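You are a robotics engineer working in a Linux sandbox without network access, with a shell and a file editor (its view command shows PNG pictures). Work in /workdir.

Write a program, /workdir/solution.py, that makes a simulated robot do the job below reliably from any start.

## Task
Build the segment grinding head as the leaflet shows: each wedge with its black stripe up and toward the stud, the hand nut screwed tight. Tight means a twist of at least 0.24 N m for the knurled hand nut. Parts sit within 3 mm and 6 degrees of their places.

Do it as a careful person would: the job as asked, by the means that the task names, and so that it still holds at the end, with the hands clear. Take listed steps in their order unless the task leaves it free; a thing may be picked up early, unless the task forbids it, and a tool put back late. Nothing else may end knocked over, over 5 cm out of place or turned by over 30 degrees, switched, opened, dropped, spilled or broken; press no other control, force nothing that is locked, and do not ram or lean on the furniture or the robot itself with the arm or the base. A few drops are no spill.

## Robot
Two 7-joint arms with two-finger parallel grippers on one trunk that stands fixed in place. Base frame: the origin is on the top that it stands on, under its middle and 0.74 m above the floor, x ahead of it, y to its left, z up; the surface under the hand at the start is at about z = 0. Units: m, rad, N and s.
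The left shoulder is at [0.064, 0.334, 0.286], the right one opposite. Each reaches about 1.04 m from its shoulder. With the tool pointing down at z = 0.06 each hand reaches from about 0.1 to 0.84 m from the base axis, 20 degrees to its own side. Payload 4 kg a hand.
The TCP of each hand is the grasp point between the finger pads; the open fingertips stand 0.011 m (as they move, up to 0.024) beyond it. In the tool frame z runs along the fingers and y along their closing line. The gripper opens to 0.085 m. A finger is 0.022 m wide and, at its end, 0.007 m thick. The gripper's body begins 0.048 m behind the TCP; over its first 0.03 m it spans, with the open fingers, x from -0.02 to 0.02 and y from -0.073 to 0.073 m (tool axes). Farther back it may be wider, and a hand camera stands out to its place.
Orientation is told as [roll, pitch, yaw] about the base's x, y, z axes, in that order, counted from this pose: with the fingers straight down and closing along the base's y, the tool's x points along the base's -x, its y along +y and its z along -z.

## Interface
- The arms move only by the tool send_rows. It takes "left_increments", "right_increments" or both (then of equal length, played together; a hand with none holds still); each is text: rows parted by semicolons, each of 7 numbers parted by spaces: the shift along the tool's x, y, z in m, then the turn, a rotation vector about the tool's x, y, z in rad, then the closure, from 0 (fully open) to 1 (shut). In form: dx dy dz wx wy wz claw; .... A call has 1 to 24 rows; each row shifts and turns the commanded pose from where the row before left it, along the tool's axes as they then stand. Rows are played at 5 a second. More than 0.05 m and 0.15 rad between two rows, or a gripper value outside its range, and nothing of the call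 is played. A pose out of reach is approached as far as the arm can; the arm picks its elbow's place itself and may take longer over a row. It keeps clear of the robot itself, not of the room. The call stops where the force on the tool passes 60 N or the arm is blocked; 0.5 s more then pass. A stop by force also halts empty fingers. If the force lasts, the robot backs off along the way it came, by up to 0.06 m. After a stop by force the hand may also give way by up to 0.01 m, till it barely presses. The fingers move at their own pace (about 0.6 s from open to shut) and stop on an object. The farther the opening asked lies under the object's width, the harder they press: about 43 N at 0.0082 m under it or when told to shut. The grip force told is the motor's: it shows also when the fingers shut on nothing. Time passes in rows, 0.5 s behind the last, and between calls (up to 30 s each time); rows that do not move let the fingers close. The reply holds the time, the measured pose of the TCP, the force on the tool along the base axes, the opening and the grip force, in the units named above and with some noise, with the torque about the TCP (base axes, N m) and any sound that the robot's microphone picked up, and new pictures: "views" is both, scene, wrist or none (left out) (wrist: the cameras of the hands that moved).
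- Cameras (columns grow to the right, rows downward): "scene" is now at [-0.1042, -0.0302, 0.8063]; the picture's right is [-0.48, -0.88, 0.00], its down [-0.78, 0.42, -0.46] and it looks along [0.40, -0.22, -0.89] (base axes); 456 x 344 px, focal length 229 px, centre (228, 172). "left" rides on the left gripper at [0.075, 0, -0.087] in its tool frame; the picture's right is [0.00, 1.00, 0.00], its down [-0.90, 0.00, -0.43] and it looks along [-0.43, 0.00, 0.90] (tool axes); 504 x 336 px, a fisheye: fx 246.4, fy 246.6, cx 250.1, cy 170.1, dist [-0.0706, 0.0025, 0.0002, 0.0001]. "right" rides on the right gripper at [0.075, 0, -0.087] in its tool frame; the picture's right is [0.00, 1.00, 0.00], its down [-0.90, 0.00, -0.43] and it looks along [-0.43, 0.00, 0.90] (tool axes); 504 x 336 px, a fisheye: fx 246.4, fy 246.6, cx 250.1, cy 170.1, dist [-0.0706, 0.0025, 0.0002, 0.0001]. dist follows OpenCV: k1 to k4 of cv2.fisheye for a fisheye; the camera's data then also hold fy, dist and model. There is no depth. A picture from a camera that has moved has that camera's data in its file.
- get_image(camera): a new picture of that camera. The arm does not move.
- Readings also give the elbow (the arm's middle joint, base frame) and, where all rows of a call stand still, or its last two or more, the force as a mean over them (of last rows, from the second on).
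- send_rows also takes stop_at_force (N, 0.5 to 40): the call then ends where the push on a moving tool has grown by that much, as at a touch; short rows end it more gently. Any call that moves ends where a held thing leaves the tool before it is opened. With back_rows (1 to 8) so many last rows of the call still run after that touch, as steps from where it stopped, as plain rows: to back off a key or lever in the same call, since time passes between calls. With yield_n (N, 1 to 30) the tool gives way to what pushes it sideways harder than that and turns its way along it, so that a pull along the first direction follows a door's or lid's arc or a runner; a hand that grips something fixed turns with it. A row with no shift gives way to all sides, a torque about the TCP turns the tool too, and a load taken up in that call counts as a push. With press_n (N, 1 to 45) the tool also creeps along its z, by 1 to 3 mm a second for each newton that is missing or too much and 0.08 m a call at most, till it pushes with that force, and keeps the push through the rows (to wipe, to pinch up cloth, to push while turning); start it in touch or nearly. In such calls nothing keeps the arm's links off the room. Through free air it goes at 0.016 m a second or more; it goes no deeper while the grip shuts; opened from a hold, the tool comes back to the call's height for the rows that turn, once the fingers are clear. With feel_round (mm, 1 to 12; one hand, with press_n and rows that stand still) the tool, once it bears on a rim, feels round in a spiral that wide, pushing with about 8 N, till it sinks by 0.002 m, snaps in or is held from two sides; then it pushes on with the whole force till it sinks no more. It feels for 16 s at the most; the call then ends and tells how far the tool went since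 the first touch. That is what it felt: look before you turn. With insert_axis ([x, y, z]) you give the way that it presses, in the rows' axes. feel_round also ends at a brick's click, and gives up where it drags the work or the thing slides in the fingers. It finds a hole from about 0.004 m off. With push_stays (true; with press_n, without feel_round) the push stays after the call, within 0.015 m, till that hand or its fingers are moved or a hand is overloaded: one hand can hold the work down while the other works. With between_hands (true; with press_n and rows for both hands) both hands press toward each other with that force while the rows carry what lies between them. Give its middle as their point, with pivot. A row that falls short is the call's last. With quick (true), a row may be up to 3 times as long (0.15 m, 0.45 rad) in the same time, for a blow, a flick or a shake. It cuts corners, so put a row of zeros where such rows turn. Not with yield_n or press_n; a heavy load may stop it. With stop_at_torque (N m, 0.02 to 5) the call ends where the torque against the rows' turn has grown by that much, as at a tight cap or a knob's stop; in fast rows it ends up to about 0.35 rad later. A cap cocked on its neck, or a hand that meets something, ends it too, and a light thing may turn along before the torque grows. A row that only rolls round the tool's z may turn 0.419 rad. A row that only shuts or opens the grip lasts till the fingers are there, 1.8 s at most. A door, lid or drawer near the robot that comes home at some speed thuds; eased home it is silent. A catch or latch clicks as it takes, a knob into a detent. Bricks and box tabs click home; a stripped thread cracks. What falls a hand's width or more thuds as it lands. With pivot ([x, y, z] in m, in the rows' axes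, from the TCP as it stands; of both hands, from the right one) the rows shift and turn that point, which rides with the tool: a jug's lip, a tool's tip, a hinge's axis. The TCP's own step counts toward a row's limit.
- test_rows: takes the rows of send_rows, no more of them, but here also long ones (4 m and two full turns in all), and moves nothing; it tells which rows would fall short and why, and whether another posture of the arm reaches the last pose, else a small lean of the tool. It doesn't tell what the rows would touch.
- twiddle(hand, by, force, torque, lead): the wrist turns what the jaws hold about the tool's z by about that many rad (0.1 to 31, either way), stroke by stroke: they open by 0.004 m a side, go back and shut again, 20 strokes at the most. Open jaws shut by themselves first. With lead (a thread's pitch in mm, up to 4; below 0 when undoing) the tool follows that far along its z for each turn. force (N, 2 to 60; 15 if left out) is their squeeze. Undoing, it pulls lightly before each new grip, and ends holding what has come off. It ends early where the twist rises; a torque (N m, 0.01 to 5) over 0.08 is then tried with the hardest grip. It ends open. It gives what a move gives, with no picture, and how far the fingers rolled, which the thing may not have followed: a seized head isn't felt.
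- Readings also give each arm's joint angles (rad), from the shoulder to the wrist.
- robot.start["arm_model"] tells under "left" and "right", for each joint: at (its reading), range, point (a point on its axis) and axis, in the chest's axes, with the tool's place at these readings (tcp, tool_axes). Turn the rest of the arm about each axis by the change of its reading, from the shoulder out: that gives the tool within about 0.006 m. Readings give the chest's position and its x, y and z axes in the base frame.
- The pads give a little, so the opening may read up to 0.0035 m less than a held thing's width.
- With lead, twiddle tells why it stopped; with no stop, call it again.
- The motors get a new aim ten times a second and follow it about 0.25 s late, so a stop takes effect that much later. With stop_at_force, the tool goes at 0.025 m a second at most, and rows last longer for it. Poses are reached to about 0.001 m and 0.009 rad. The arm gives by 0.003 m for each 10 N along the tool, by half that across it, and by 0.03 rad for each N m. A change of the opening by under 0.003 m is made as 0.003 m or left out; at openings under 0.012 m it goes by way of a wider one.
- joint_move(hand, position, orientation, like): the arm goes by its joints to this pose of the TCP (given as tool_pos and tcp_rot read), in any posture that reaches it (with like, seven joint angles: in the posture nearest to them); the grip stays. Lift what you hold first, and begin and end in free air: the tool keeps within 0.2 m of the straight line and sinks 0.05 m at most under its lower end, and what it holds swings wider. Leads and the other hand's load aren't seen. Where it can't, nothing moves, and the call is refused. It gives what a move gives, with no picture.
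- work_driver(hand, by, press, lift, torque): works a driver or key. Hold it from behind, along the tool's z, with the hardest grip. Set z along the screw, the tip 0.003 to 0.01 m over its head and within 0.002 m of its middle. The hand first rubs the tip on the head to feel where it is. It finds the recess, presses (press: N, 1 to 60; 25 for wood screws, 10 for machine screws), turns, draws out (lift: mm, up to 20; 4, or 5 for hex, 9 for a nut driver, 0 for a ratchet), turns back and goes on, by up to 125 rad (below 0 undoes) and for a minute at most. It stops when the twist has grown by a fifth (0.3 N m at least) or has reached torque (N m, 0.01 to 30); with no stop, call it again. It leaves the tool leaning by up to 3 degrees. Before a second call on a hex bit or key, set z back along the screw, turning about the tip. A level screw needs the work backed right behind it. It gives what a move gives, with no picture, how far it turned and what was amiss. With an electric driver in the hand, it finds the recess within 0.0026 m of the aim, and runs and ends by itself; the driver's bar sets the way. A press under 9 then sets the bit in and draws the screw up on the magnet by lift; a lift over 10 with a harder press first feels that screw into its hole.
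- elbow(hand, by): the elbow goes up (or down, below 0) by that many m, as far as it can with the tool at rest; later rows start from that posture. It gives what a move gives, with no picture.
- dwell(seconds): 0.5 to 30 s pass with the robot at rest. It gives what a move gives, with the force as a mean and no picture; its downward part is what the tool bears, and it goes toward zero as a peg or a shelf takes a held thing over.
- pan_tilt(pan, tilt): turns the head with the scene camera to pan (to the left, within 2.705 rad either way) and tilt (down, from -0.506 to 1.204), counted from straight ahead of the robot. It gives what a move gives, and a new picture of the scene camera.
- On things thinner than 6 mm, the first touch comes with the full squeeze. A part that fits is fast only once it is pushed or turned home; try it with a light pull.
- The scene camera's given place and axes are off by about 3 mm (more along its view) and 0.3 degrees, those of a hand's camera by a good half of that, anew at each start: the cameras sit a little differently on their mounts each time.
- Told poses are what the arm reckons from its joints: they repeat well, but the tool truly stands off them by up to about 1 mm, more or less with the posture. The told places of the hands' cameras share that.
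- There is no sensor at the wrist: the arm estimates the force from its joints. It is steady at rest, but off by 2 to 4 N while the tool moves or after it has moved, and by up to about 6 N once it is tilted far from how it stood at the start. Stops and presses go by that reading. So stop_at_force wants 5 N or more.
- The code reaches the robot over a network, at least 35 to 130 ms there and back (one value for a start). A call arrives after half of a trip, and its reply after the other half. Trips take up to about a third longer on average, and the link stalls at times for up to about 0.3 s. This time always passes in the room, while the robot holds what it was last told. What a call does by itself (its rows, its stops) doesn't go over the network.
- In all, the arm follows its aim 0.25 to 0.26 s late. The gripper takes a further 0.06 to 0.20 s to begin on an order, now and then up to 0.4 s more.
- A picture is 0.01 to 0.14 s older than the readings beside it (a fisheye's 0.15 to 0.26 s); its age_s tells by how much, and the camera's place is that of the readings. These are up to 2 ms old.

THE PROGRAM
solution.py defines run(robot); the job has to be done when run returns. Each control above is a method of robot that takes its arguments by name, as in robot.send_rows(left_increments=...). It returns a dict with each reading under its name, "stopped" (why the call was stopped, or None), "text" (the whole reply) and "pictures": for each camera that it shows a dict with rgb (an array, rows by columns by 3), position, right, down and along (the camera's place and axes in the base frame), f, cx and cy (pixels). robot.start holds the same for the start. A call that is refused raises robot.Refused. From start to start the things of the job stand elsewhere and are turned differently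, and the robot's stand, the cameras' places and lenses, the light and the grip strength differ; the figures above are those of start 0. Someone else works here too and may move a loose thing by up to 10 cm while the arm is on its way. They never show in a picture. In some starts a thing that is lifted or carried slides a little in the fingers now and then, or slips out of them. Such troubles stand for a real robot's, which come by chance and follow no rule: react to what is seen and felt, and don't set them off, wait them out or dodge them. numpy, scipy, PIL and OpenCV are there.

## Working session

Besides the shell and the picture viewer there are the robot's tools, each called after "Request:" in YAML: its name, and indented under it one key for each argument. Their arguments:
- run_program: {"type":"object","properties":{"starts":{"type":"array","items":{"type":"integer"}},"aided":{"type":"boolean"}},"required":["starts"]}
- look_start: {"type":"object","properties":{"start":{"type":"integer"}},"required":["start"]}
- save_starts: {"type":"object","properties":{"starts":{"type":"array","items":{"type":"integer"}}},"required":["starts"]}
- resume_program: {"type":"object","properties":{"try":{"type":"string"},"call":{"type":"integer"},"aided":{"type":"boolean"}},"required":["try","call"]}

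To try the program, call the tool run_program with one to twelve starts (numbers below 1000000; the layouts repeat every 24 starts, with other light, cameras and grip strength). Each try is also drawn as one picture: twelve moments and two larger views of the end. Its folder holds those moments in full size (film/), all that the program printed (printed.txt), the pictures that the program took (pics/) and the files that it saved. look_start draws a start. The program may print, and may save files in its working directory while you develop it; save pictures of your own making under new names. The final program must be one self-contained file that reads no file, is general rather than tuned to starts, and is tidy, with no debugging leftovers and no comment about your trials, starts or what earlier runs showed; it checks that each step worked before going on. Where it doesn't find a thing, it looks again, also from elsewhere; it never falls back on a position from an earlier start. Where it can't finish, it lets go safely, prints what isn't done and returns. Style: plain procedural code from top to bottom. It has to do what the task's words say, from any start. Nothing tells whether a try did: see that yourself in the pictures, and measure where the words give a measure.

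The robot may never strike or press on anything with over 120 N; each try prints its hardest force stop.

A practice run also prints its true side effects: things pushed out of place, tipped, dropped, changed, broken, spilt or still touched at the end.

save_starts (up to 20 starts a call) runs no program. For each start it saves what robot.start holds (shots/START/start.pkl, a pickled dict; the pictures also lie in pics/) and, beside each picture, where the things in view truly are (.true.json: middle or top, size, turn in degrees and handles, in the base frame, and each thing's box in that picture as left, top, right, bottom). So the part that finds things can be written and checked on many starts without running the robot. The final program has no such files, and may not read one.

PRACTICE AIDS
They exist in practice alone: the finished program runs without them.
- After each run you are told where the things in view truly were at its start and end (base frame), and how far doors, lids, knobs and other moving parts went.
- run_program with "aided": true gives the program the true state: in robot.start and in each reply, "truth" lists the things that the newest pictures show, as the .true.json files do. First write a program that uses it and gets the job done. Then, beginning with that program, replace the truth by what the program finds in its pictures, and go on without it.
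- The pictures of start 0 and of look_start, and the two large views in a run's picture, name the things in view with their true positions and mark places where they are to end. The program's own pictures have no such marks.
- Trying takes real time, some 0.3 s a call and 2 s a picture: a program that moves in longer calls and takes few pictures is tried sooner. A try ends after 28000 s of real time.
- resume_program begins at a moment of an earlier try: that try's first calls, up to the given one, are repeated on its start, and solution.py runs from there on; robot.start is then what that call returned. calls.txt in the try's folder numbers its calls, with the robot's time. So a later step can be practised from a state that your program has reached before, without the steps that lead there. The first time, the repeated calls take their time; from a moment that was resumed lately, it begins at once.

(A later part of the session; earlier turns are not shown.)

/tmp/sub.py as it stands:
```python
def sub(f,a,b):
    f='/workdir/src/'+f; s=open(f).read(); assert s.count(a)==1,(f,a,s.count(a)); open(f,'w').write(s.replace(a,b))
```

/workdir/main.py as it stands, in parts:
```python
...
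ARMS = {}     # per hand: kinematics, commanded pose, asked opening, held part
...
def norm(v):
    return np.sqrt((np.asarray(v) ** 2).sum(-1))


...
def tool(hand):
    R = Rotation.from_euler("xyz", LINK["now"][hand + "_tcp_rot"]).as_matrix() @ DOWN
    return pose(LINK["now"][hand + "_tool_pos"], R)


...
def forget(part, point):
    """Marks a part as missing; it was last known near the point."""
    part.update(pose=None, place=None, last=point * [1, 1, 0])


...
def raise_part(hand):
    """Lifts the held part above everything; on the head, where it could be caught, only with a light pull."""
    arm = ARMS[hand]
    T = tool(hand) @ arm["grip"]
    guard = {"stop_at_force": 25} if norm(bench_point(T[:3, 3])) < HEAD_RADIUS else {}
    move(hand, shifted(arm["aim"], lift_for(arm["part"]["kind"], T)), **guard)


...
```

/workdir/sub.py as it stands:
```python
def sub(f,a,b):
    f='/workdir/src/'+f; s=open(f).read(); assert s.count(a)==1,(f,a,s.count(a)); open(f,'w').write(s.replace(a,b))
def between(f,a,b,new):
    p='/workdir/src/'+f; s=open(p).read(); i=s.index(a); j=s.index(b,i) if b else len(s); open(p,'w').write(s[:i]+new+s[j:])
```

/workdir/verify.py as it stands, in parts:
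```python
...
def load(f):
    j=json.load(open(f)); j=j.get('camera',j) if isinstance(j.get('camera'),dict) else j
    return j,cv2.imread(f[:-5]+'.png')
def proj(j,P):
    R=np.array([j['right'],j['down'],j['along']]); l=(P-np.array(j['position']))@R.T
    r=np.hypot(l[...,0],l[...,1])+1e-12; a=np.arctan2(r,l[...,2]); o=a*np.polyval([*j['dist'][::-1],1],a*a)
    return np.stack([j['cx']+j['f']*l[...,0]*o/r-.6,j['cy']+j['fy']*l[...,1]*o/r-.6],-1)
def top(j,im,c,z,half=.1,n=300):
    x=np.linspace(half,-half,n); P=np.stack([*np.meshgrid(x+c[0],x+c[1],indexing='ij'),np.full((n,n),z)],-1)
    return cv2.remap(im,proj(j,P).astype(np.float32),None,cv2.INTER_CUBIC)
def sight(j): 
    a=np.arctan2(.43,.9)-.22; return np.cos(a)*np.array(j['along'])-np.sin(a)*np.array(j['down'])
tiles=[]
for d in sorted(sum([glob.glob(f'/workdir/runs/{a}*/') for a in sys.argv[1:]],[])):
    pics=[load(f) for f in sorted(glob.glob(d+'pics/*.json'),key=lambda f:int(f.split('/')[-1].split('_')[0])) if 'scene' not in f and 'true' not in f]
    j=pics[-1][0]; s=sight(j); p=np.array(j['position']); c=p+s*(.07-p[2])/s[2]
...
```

View /workdir/view/a.png

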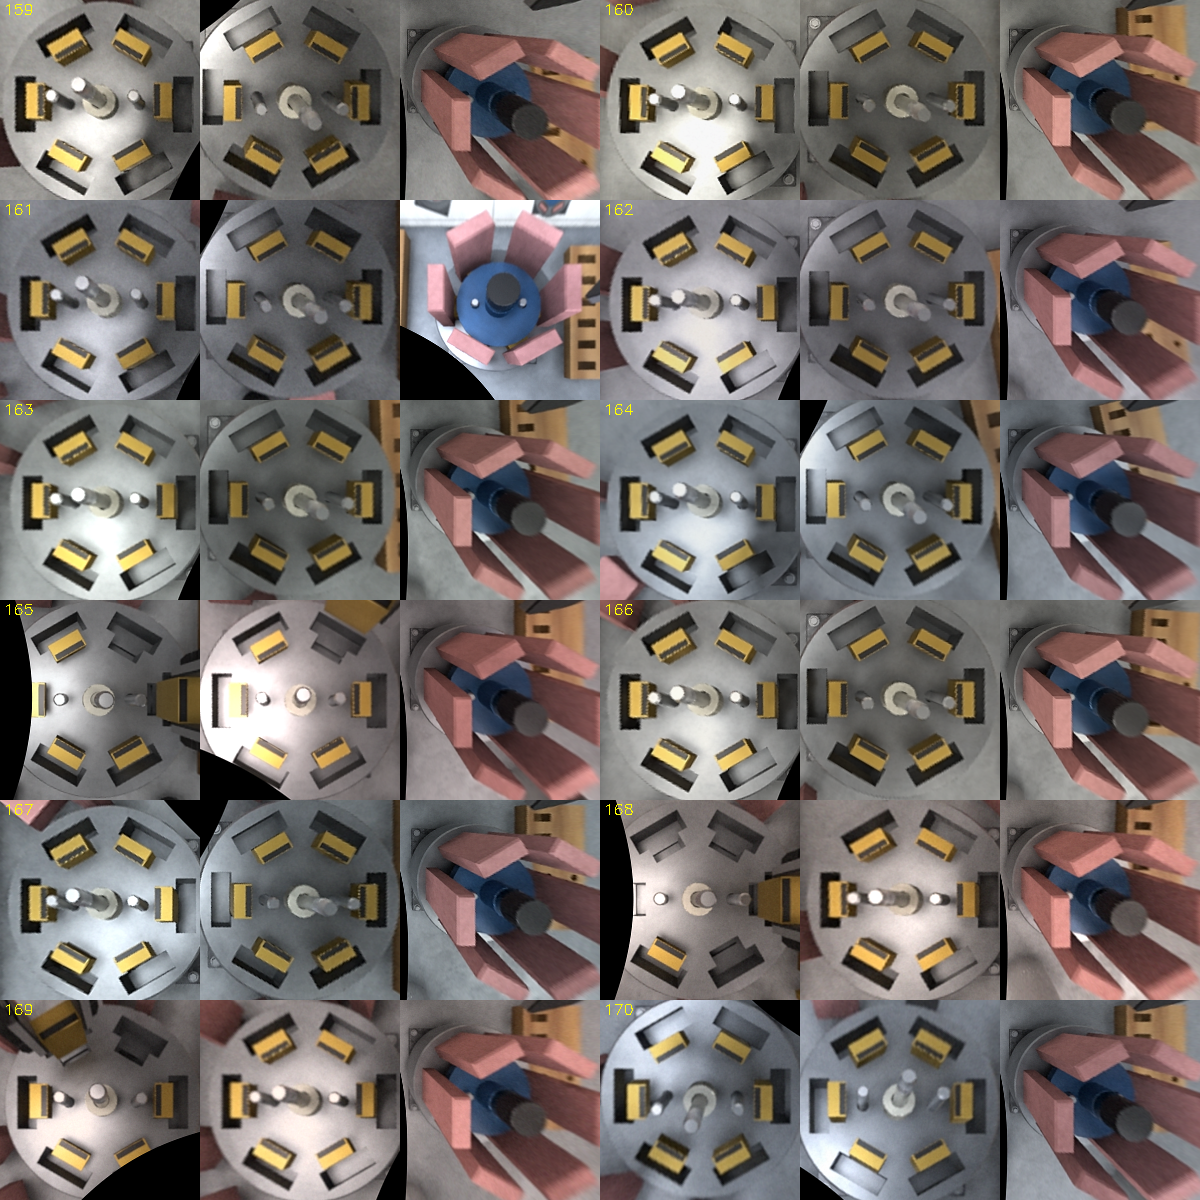

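```bash
cd /workdir && cat > v165.py <<'E'
import sys,glob,json,cv2,numpy as np
src=open('verify.py').read().split('tiles=[]')[0]; exec(src)
d=glob.glob('runs/034_start165/')[0]
fs=[f for f in sorted(glob.glob(d+'pics/*.json'),key=lambda f:int(f.split('/')[-1].split('_')[0])) if 'scene' not in f and 'true' not in f]
c=np.array([.245,.175,.07]); out=[]
for f in fs:
    j,im=load(f)
    if np.linalg.norm(np.cross(c-np.array(j['position']),sight(j)))<.05:
        t=top(j,im,c,.07,.085,200); cv2.putText(t,f.split('/')[-1][:-5],(3,14),0,.5,(0,255,255),1); out.append(t)
print(len(out))
out=out[-24:]
while len(out)%6: out.append(out[0]*0)
cv2.imwrite('view/b.png',np.vstack([np.hstack(out[i:i+6]) for i in range(0,len(out),6)]))
E
python v165.py
```

```text
39
```

View /workdir/view/b.png

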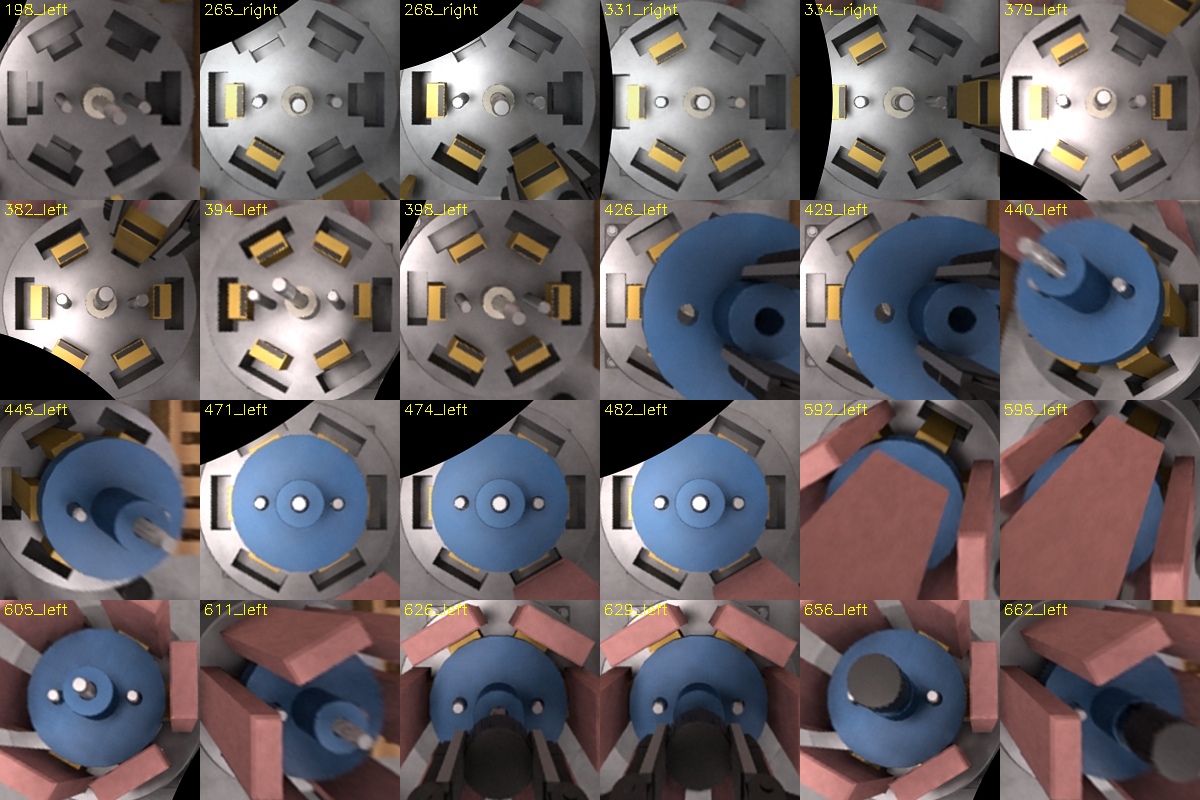

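View /workdir/runs/034_start161/film.png

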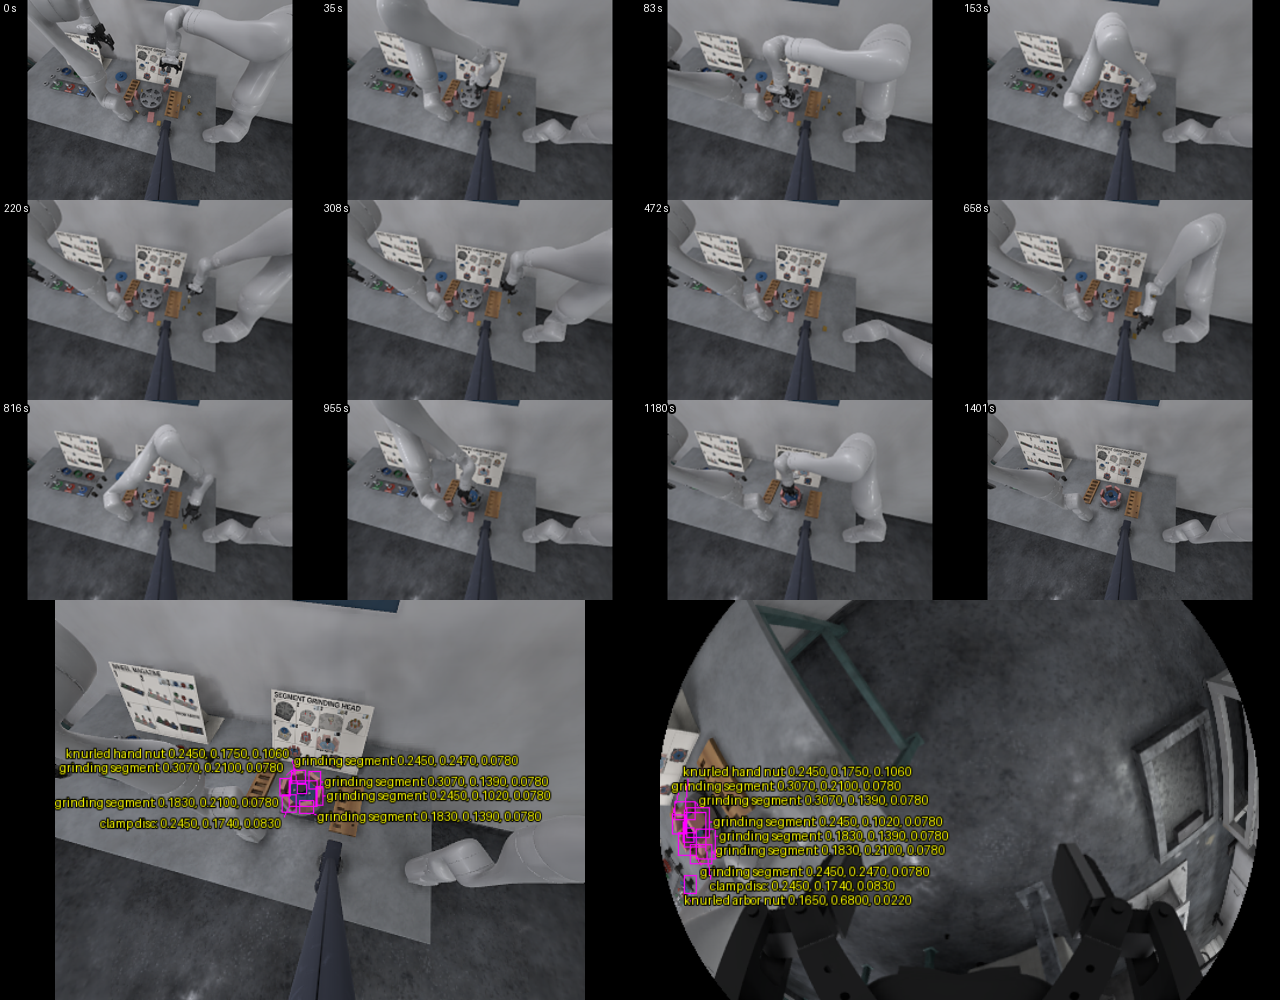

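```bash
cd /workdir && sed -n 420,581p src/g_job.py; grep -n -B6 -A22 "left the tool" src/b_move.py
```

```text
            feel_in(hand, 3 + attempt // 2 * 2)
        for shift in shifts.get(kind, pose([[0, 0, 0]])):
            height = height_over(hand, seat)
            if arm["part"] is not None and (enough if kind in ("disc", "nut") else 0.0028) < height < entry - 0.004:
                move(hand, shifted(seat @ shift @ inverse(arm["grip"]), (height + 0.002) * UP), step=0.002)
                sink(hand, height + 0.006)
        if arm["part"] is None or height_over(hand, seat) < enough:
            return arm["part"] is not None
        move(hand, shifted(arm["aim"], (hover - height_over(hand, seat)) * UP), stop_at_force=25)
    return False


def screw(hand, by):
    """Turns the nut along its thread. Gives how far the fingers rolled, and why they stopped."""
    reply = LINK["robot"].twiddle(hand=hand, by=by, force=20, torque=TWIST, lead=1000 * THREAD_PITCH * np.sign(by))
    LINK["now"] = reply
    ARMS[hand].update(aim=tool(hand), opening=width(hand))
    return abs(reply["fingers rolled"]), reply["stopped"]


def tighten(hand, seat):
    """Screws the nut down till it is felt to be tight. If it binds early, it is unscrewed and held again.

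    Between the turns the open fingers go down to where they cover the whole knurl.
    """
    arm, turned = ARMS[hand], 0
    for _ in range(7):
        rolled, stopped = screw(hand, 12.5)
        turned += rolled
        ahead = max(THREAD_LENGTH - THREAD_PITCH * turned / (2 * np.pi), 0)
        if stopped is not None and "shut on nothing" not in stopped:
            break
        set_opening(hand, max(width(hand), arm["wide"] + 0.016))
        steer(hand, shifted(arm["aim"], (seat[2, 3] + ahead + KNURL_GRIP - arm["aim"][2, 3]) * UP), stop_at_force=8)
        arm["grip"] = inverse(tool(hand)) @ shifted(seat, ahead * UP)
    if "torque" in (stopped or "") and ahead < 0.003:
        return True
    for _ in range(4):
        if width(hand) > arm["wide"] + 0.003:
            screw(hand, -min(turned + 4, 31))
    set_opening(hand, 0)
    return False


def is_seated(kind, T, seat):
    """Whether a pose found in pictures is that of a seat. As no part can sink below its seat, more is allowed for that way."""
    off, turned = difference(shifted(T, np.clip(seat[..., 2:3, 3] - T[2, 3], 0, 0.004) * UP), seat)
    return (off < 0.0032) & (turned < (0.15 if kind in ("pin", "sleeve", "nut") else 0.085))


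def place_of(kind, T):
    """The number of the head's place in which a part at T sits, or None."""
    seated = is_seated(kind, T, WORLD["bench"] @ places_of(kind)[:, None] @ symmetries_of(kind)).any(1)
    return int(seated.argmax()) if seated.any() else None


def deliver(hand):
    """Puts the held part into a free place of the head and lets it go."""
    arm = ARMS[hand]
    part = arm["part"]
    kind = part["kind"]
    seat = bring(hand, *head_seats(kind))
    if seat is None or kind == "nut" and not coaxial(inverse(arm["grip"])):
        return
    if insert(hand, seat) and (kind != "nut" or tighten(hand, seat)):
        let_go(hand)
        part.update(pose=seat, place=place_of(kind, seat))
        WORLD["mirages"].clear()
    elif arm["part"] is not None:
        raise_part(hand)


def drop_gently(hand):
    """Lowers the held part where it is, as far as it goes, and lets it go."""
    part = ARMS[hand]["part"]
    sink(hand, lowest(part["kind"], tool(hand) @ ARMS[hand]["grip"]) + 0.003)
    if ARMS[hand]["part"] is not None:
        let_go(hand)
        part["sure"] = False


# ---------------------------------------------------------------- the job

def sits_right(part, views):
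    kind, seat, solids = part["kind"], part["pose"], head_solids()[:2] + part_solids([part])
    T, met = fit_thing(kind, views, seat, near(seat, [0.002, 0.002, 0.002, 0.04, 0.04, 0.04]), [4, 3, 2, 1.5], solids)
    if kind == "wedge" and 0 != mark_contrast(kind, views, T, solids) < 0.5:
        return False
    return met > (0.4 if kind == "pin" else 0.22) and is_seated(kind, T, seat)


def inspect(kind):
    """Looks at the head from two sides, and closely at parts of this kind that don't seem to sit right."""
    views = look_round(WORLD["bench"][:3, 3] + 0.07 * UP, [0.2, 0.24, 0.3], 2)
    for part in [part for part in parts_of(kind) if not sits_right(part, views)]:
        if not sits_right(part, look_round(part["pose"][:3, 3] + 0.01 * UP, [0.17, 0.21, 0.26, 0.32], leave_out=[part])):
            part.update(place=None, sure=False)


def carry_out(plan):
    """Moves a part as planned. One that doesn't get into the head is set down again."""
    hand, part = plan["hand"], plan["part"]
    take_turn(hand)
    if not close_in(hand, part, plan["grasp"], plan["wide"], plan["posture"]):
        return
    if "push" in plan:
        return shove(hand, part, plan["push"], plan["on_top"])
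    take(hand, part, plan["grasp"], plan["wide"])
    for way in (deliver, set_down, drop_gently)[not plan["to_head"]:]:
        if ARMS[hand]["part"] is not None:
            way(hand)


def fit_parts(kind):
    """Puts all parts of a kind into their places. Tells whether they are seen to sit there."""
    for _ in range(5 * COUNTS[kind] + 25):
        if not loose(kind) and not missing(kind):
            inspect(kind)
        for name in ORDER:
            search(name, everywhere=name == kind and not loose(kind))
        for part in loose(kind):
            if not part["sure"]:
                examine(part)
            if part["pose"] is not None and kind != "nut":
                part["place"] = place_of(kind, part["pose"])
        if not loose(kind):
            if all(part["last"] is None for part in missing(kind)):
                return not missing(kind)
            continue
        plan = choose(kind)
        if plan is None:
            return False
        carry_out(plan)
    return False


def wake(robot):
    for store in (LINK, ARMS, CAMERAS, WORLD):
        store.clear()
    LINK.update(robot=robot, now=robot.start, busy=None)
    WORLD.update(parts=[], views=[], mirages=[], floor=0.1)
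    for hand in HANDS:
        read_arm(hand, robot.start)
    return [develop(camera, robot.start["pictures"][camera]) for camera in ("scene", *HANDS)]


def run(robot):
    steps = list(ORDER)
    try:
        if find_head(wake(robot)):
            take_stock()
            while steps and fit_parts(steps[0]):
                steps.pop(0)
    except robot.Refused as refusal:
        print("The robot refused a move:", refusal)
    for hand in HANDS:
        ARMS[hand]["aim"] = tool(hand)
        if ARMS[hand]["part"] is not None:
            drop_gently(hand)
    if LINK["busy"] is not None:
        park(LINK["busy"])
    print("Not done: fitting of " + ", ".join(steps) + "." if steps else "The grinding head is built and the nut is tight.")
103-def follow(hand, poses, **options):
104-    for first in range(0, len(poses), 24):
105-        rows = rows_for(hand, poses[first:first + 24])
106-        ARMS[hand]["aim"] = poses[first:first + 24][-1]
107-        reply = LINK["robot"].send_rows(**rows, **options)
108-        arrived = note(reply, hand)
109:        if "left the tool" in (reply["stopped"] or ""):
110-            note(LINK["robot"].dwell(seconds=1.5), hand)
111-        if reply["stopped"] is not None or "as far as the arm can" in reply["text"]:
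112-            return False
113-    return arrived
114-
115-
116-def move(hand, T, step=0.04, **options):
117-    return follow(hand, line(ARMS[hand]["aim"], T, step), **options)
118-
119-
120-def steer(hand, T, **options):
121-    """Moves to T, making up for how far the tool now stands off its aim."""
122-    lag = inverse(tool(hand)) @ ARMS[hand]["aim"]
123-    off, turned = difference(lag, np.eye(4))
124-    return move(hand, T @ lag if off < 0.003 and turned < 0.02 else T, **options)
125-
126-
127-def rest(hand, rows=1, **options):
128-    follow(hand, np.array([ARMS[hand]["aim"]] * rows), **options)
129-
130-
131-def set_opening(hand, opening):
```

```bash
cd /workdir && grep -n -A34 "^def note" src/b_move.py; cat sol_dev.py | head -120
```

```text
65:def note(reply, hand):
66-    """Keeps a reply's readings. Tells whether the hand got where it was sent."""
67-    LINK["now"] = reply
68-    off, turned = difference(ARMS[hand]["aim"], tool(hand))
69-    arrived = reply["stopped"] is None and off < 0.003 and turned < 0.02
70-    if reply["stopped"] is not None or "as far as the arm can" in reply["text"]:
71-        ARMS[hand]["aim"] = tool(hand)
72-    if ARMS[hand]["part"] is not None and width(hand) < 0.004:
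73-        forget(ARMS[hand]["part"], tool(hand)[:3, 3])
74-        ARMS[hand]["part"] = None
75-    return arrived
76-
77-
78-def rows_for(hand, poses):
79-    steps = inverse(np.concatenate([ARMS[hand]["aim"][None], poses[:-1]])) @ poses
80-    rows = np.c_[steps[:, :3, 3], Rotation.from_matrix(steps[:, :3, :3]).as_rotvec(),
81-                 np.full(len(poses), np.clip(1 - ARMS[hand]["opening"] / OPEN, 0, 1))]
82-    return {hand + "_increments": "; ".join(" ".join(f"{v:.6f}" for v in row) for row in rows)}
83-
84-
85-def line(A, B, step):
86-    """Poses on the straight way from A to B, without A."""
87-    off, turned = difference(A, B)
88-    count = int(max(off / step, turned / 0.13)) + 1
89-    share = np.arange(1, count + 1)[:, None] / count
90-    vector = Rotation.from_matrix(A[:3, :3].T @ B[:3, :3]).as_rotvec()
91-    return pose(A[:3, 3] + share * (B[:3, 3] - A[:3, 3]), A[:3, :3] @ spin(share * vector))
92-
93-
94-def in_reach(hand, poses):
95-    """Asks the robot whether it can follow these poses from where it stands."""
96-    some = poses[np.unique(np.linspace(0, len(poses) - 1, 24).round().astype(int))]
97-    try:
98-        return LINK["robot"].test_rows(**rows_for(hand, some))["text"].startswith("every row is in reach")
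99-    except LINK["robot"].Refused:
import sys; sys.path.insert(0,"/workdir")
from tr import *
REC['loud']=True; REC['ck']=None
run=guarded(M.run)
```

```bash
cd /workdir && python - <<'E'
from sub import *
sub('b_move.py','''        forget(ARMS[hand]["part"], tool(hand)[:3, 3])
        ARMS[hand]["part"] = None
''','''        print(f"A {ARMS[hand]['part']['kind']} slipped out of the fingers and has to be found again.")
        forget(ARMS[hand]["part"], tool(hand)[:3, 3])
        ARMS[hand]["part"] = None
''')
sub('g_job.py','''    elif arm["part"] is not None:
        raise_part(hand)
''','''    elif arm["part"] is not None:
        print(f"A {kind} didn't go home and has to be taken anew.")
        raise_part(hand)
''')
sub('g_job.py','''            part.update(place=None, sure=False)
''','''            print(f"A {kind} doesn't seem to sit right and has to be looked at again.")
            part.update(place=None, sure=False)
''')
E
./build.sh && diff main.py solution.py; cp main.py solution.py && python -c "import solution" && python unused.py | head -2
```

```text
356d355
<         print(f"A {ARMS[hand]['part']['kind']} slipped out of the fingers and has to be found again.")
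2115d2113
<         print(f"A {kind} didn't go home and has to be taken anew.")
2143d2140
<             print(f"A {kind} doesn't seem to sit right and has to be looked at again.")
unused function run
long 0 139
```

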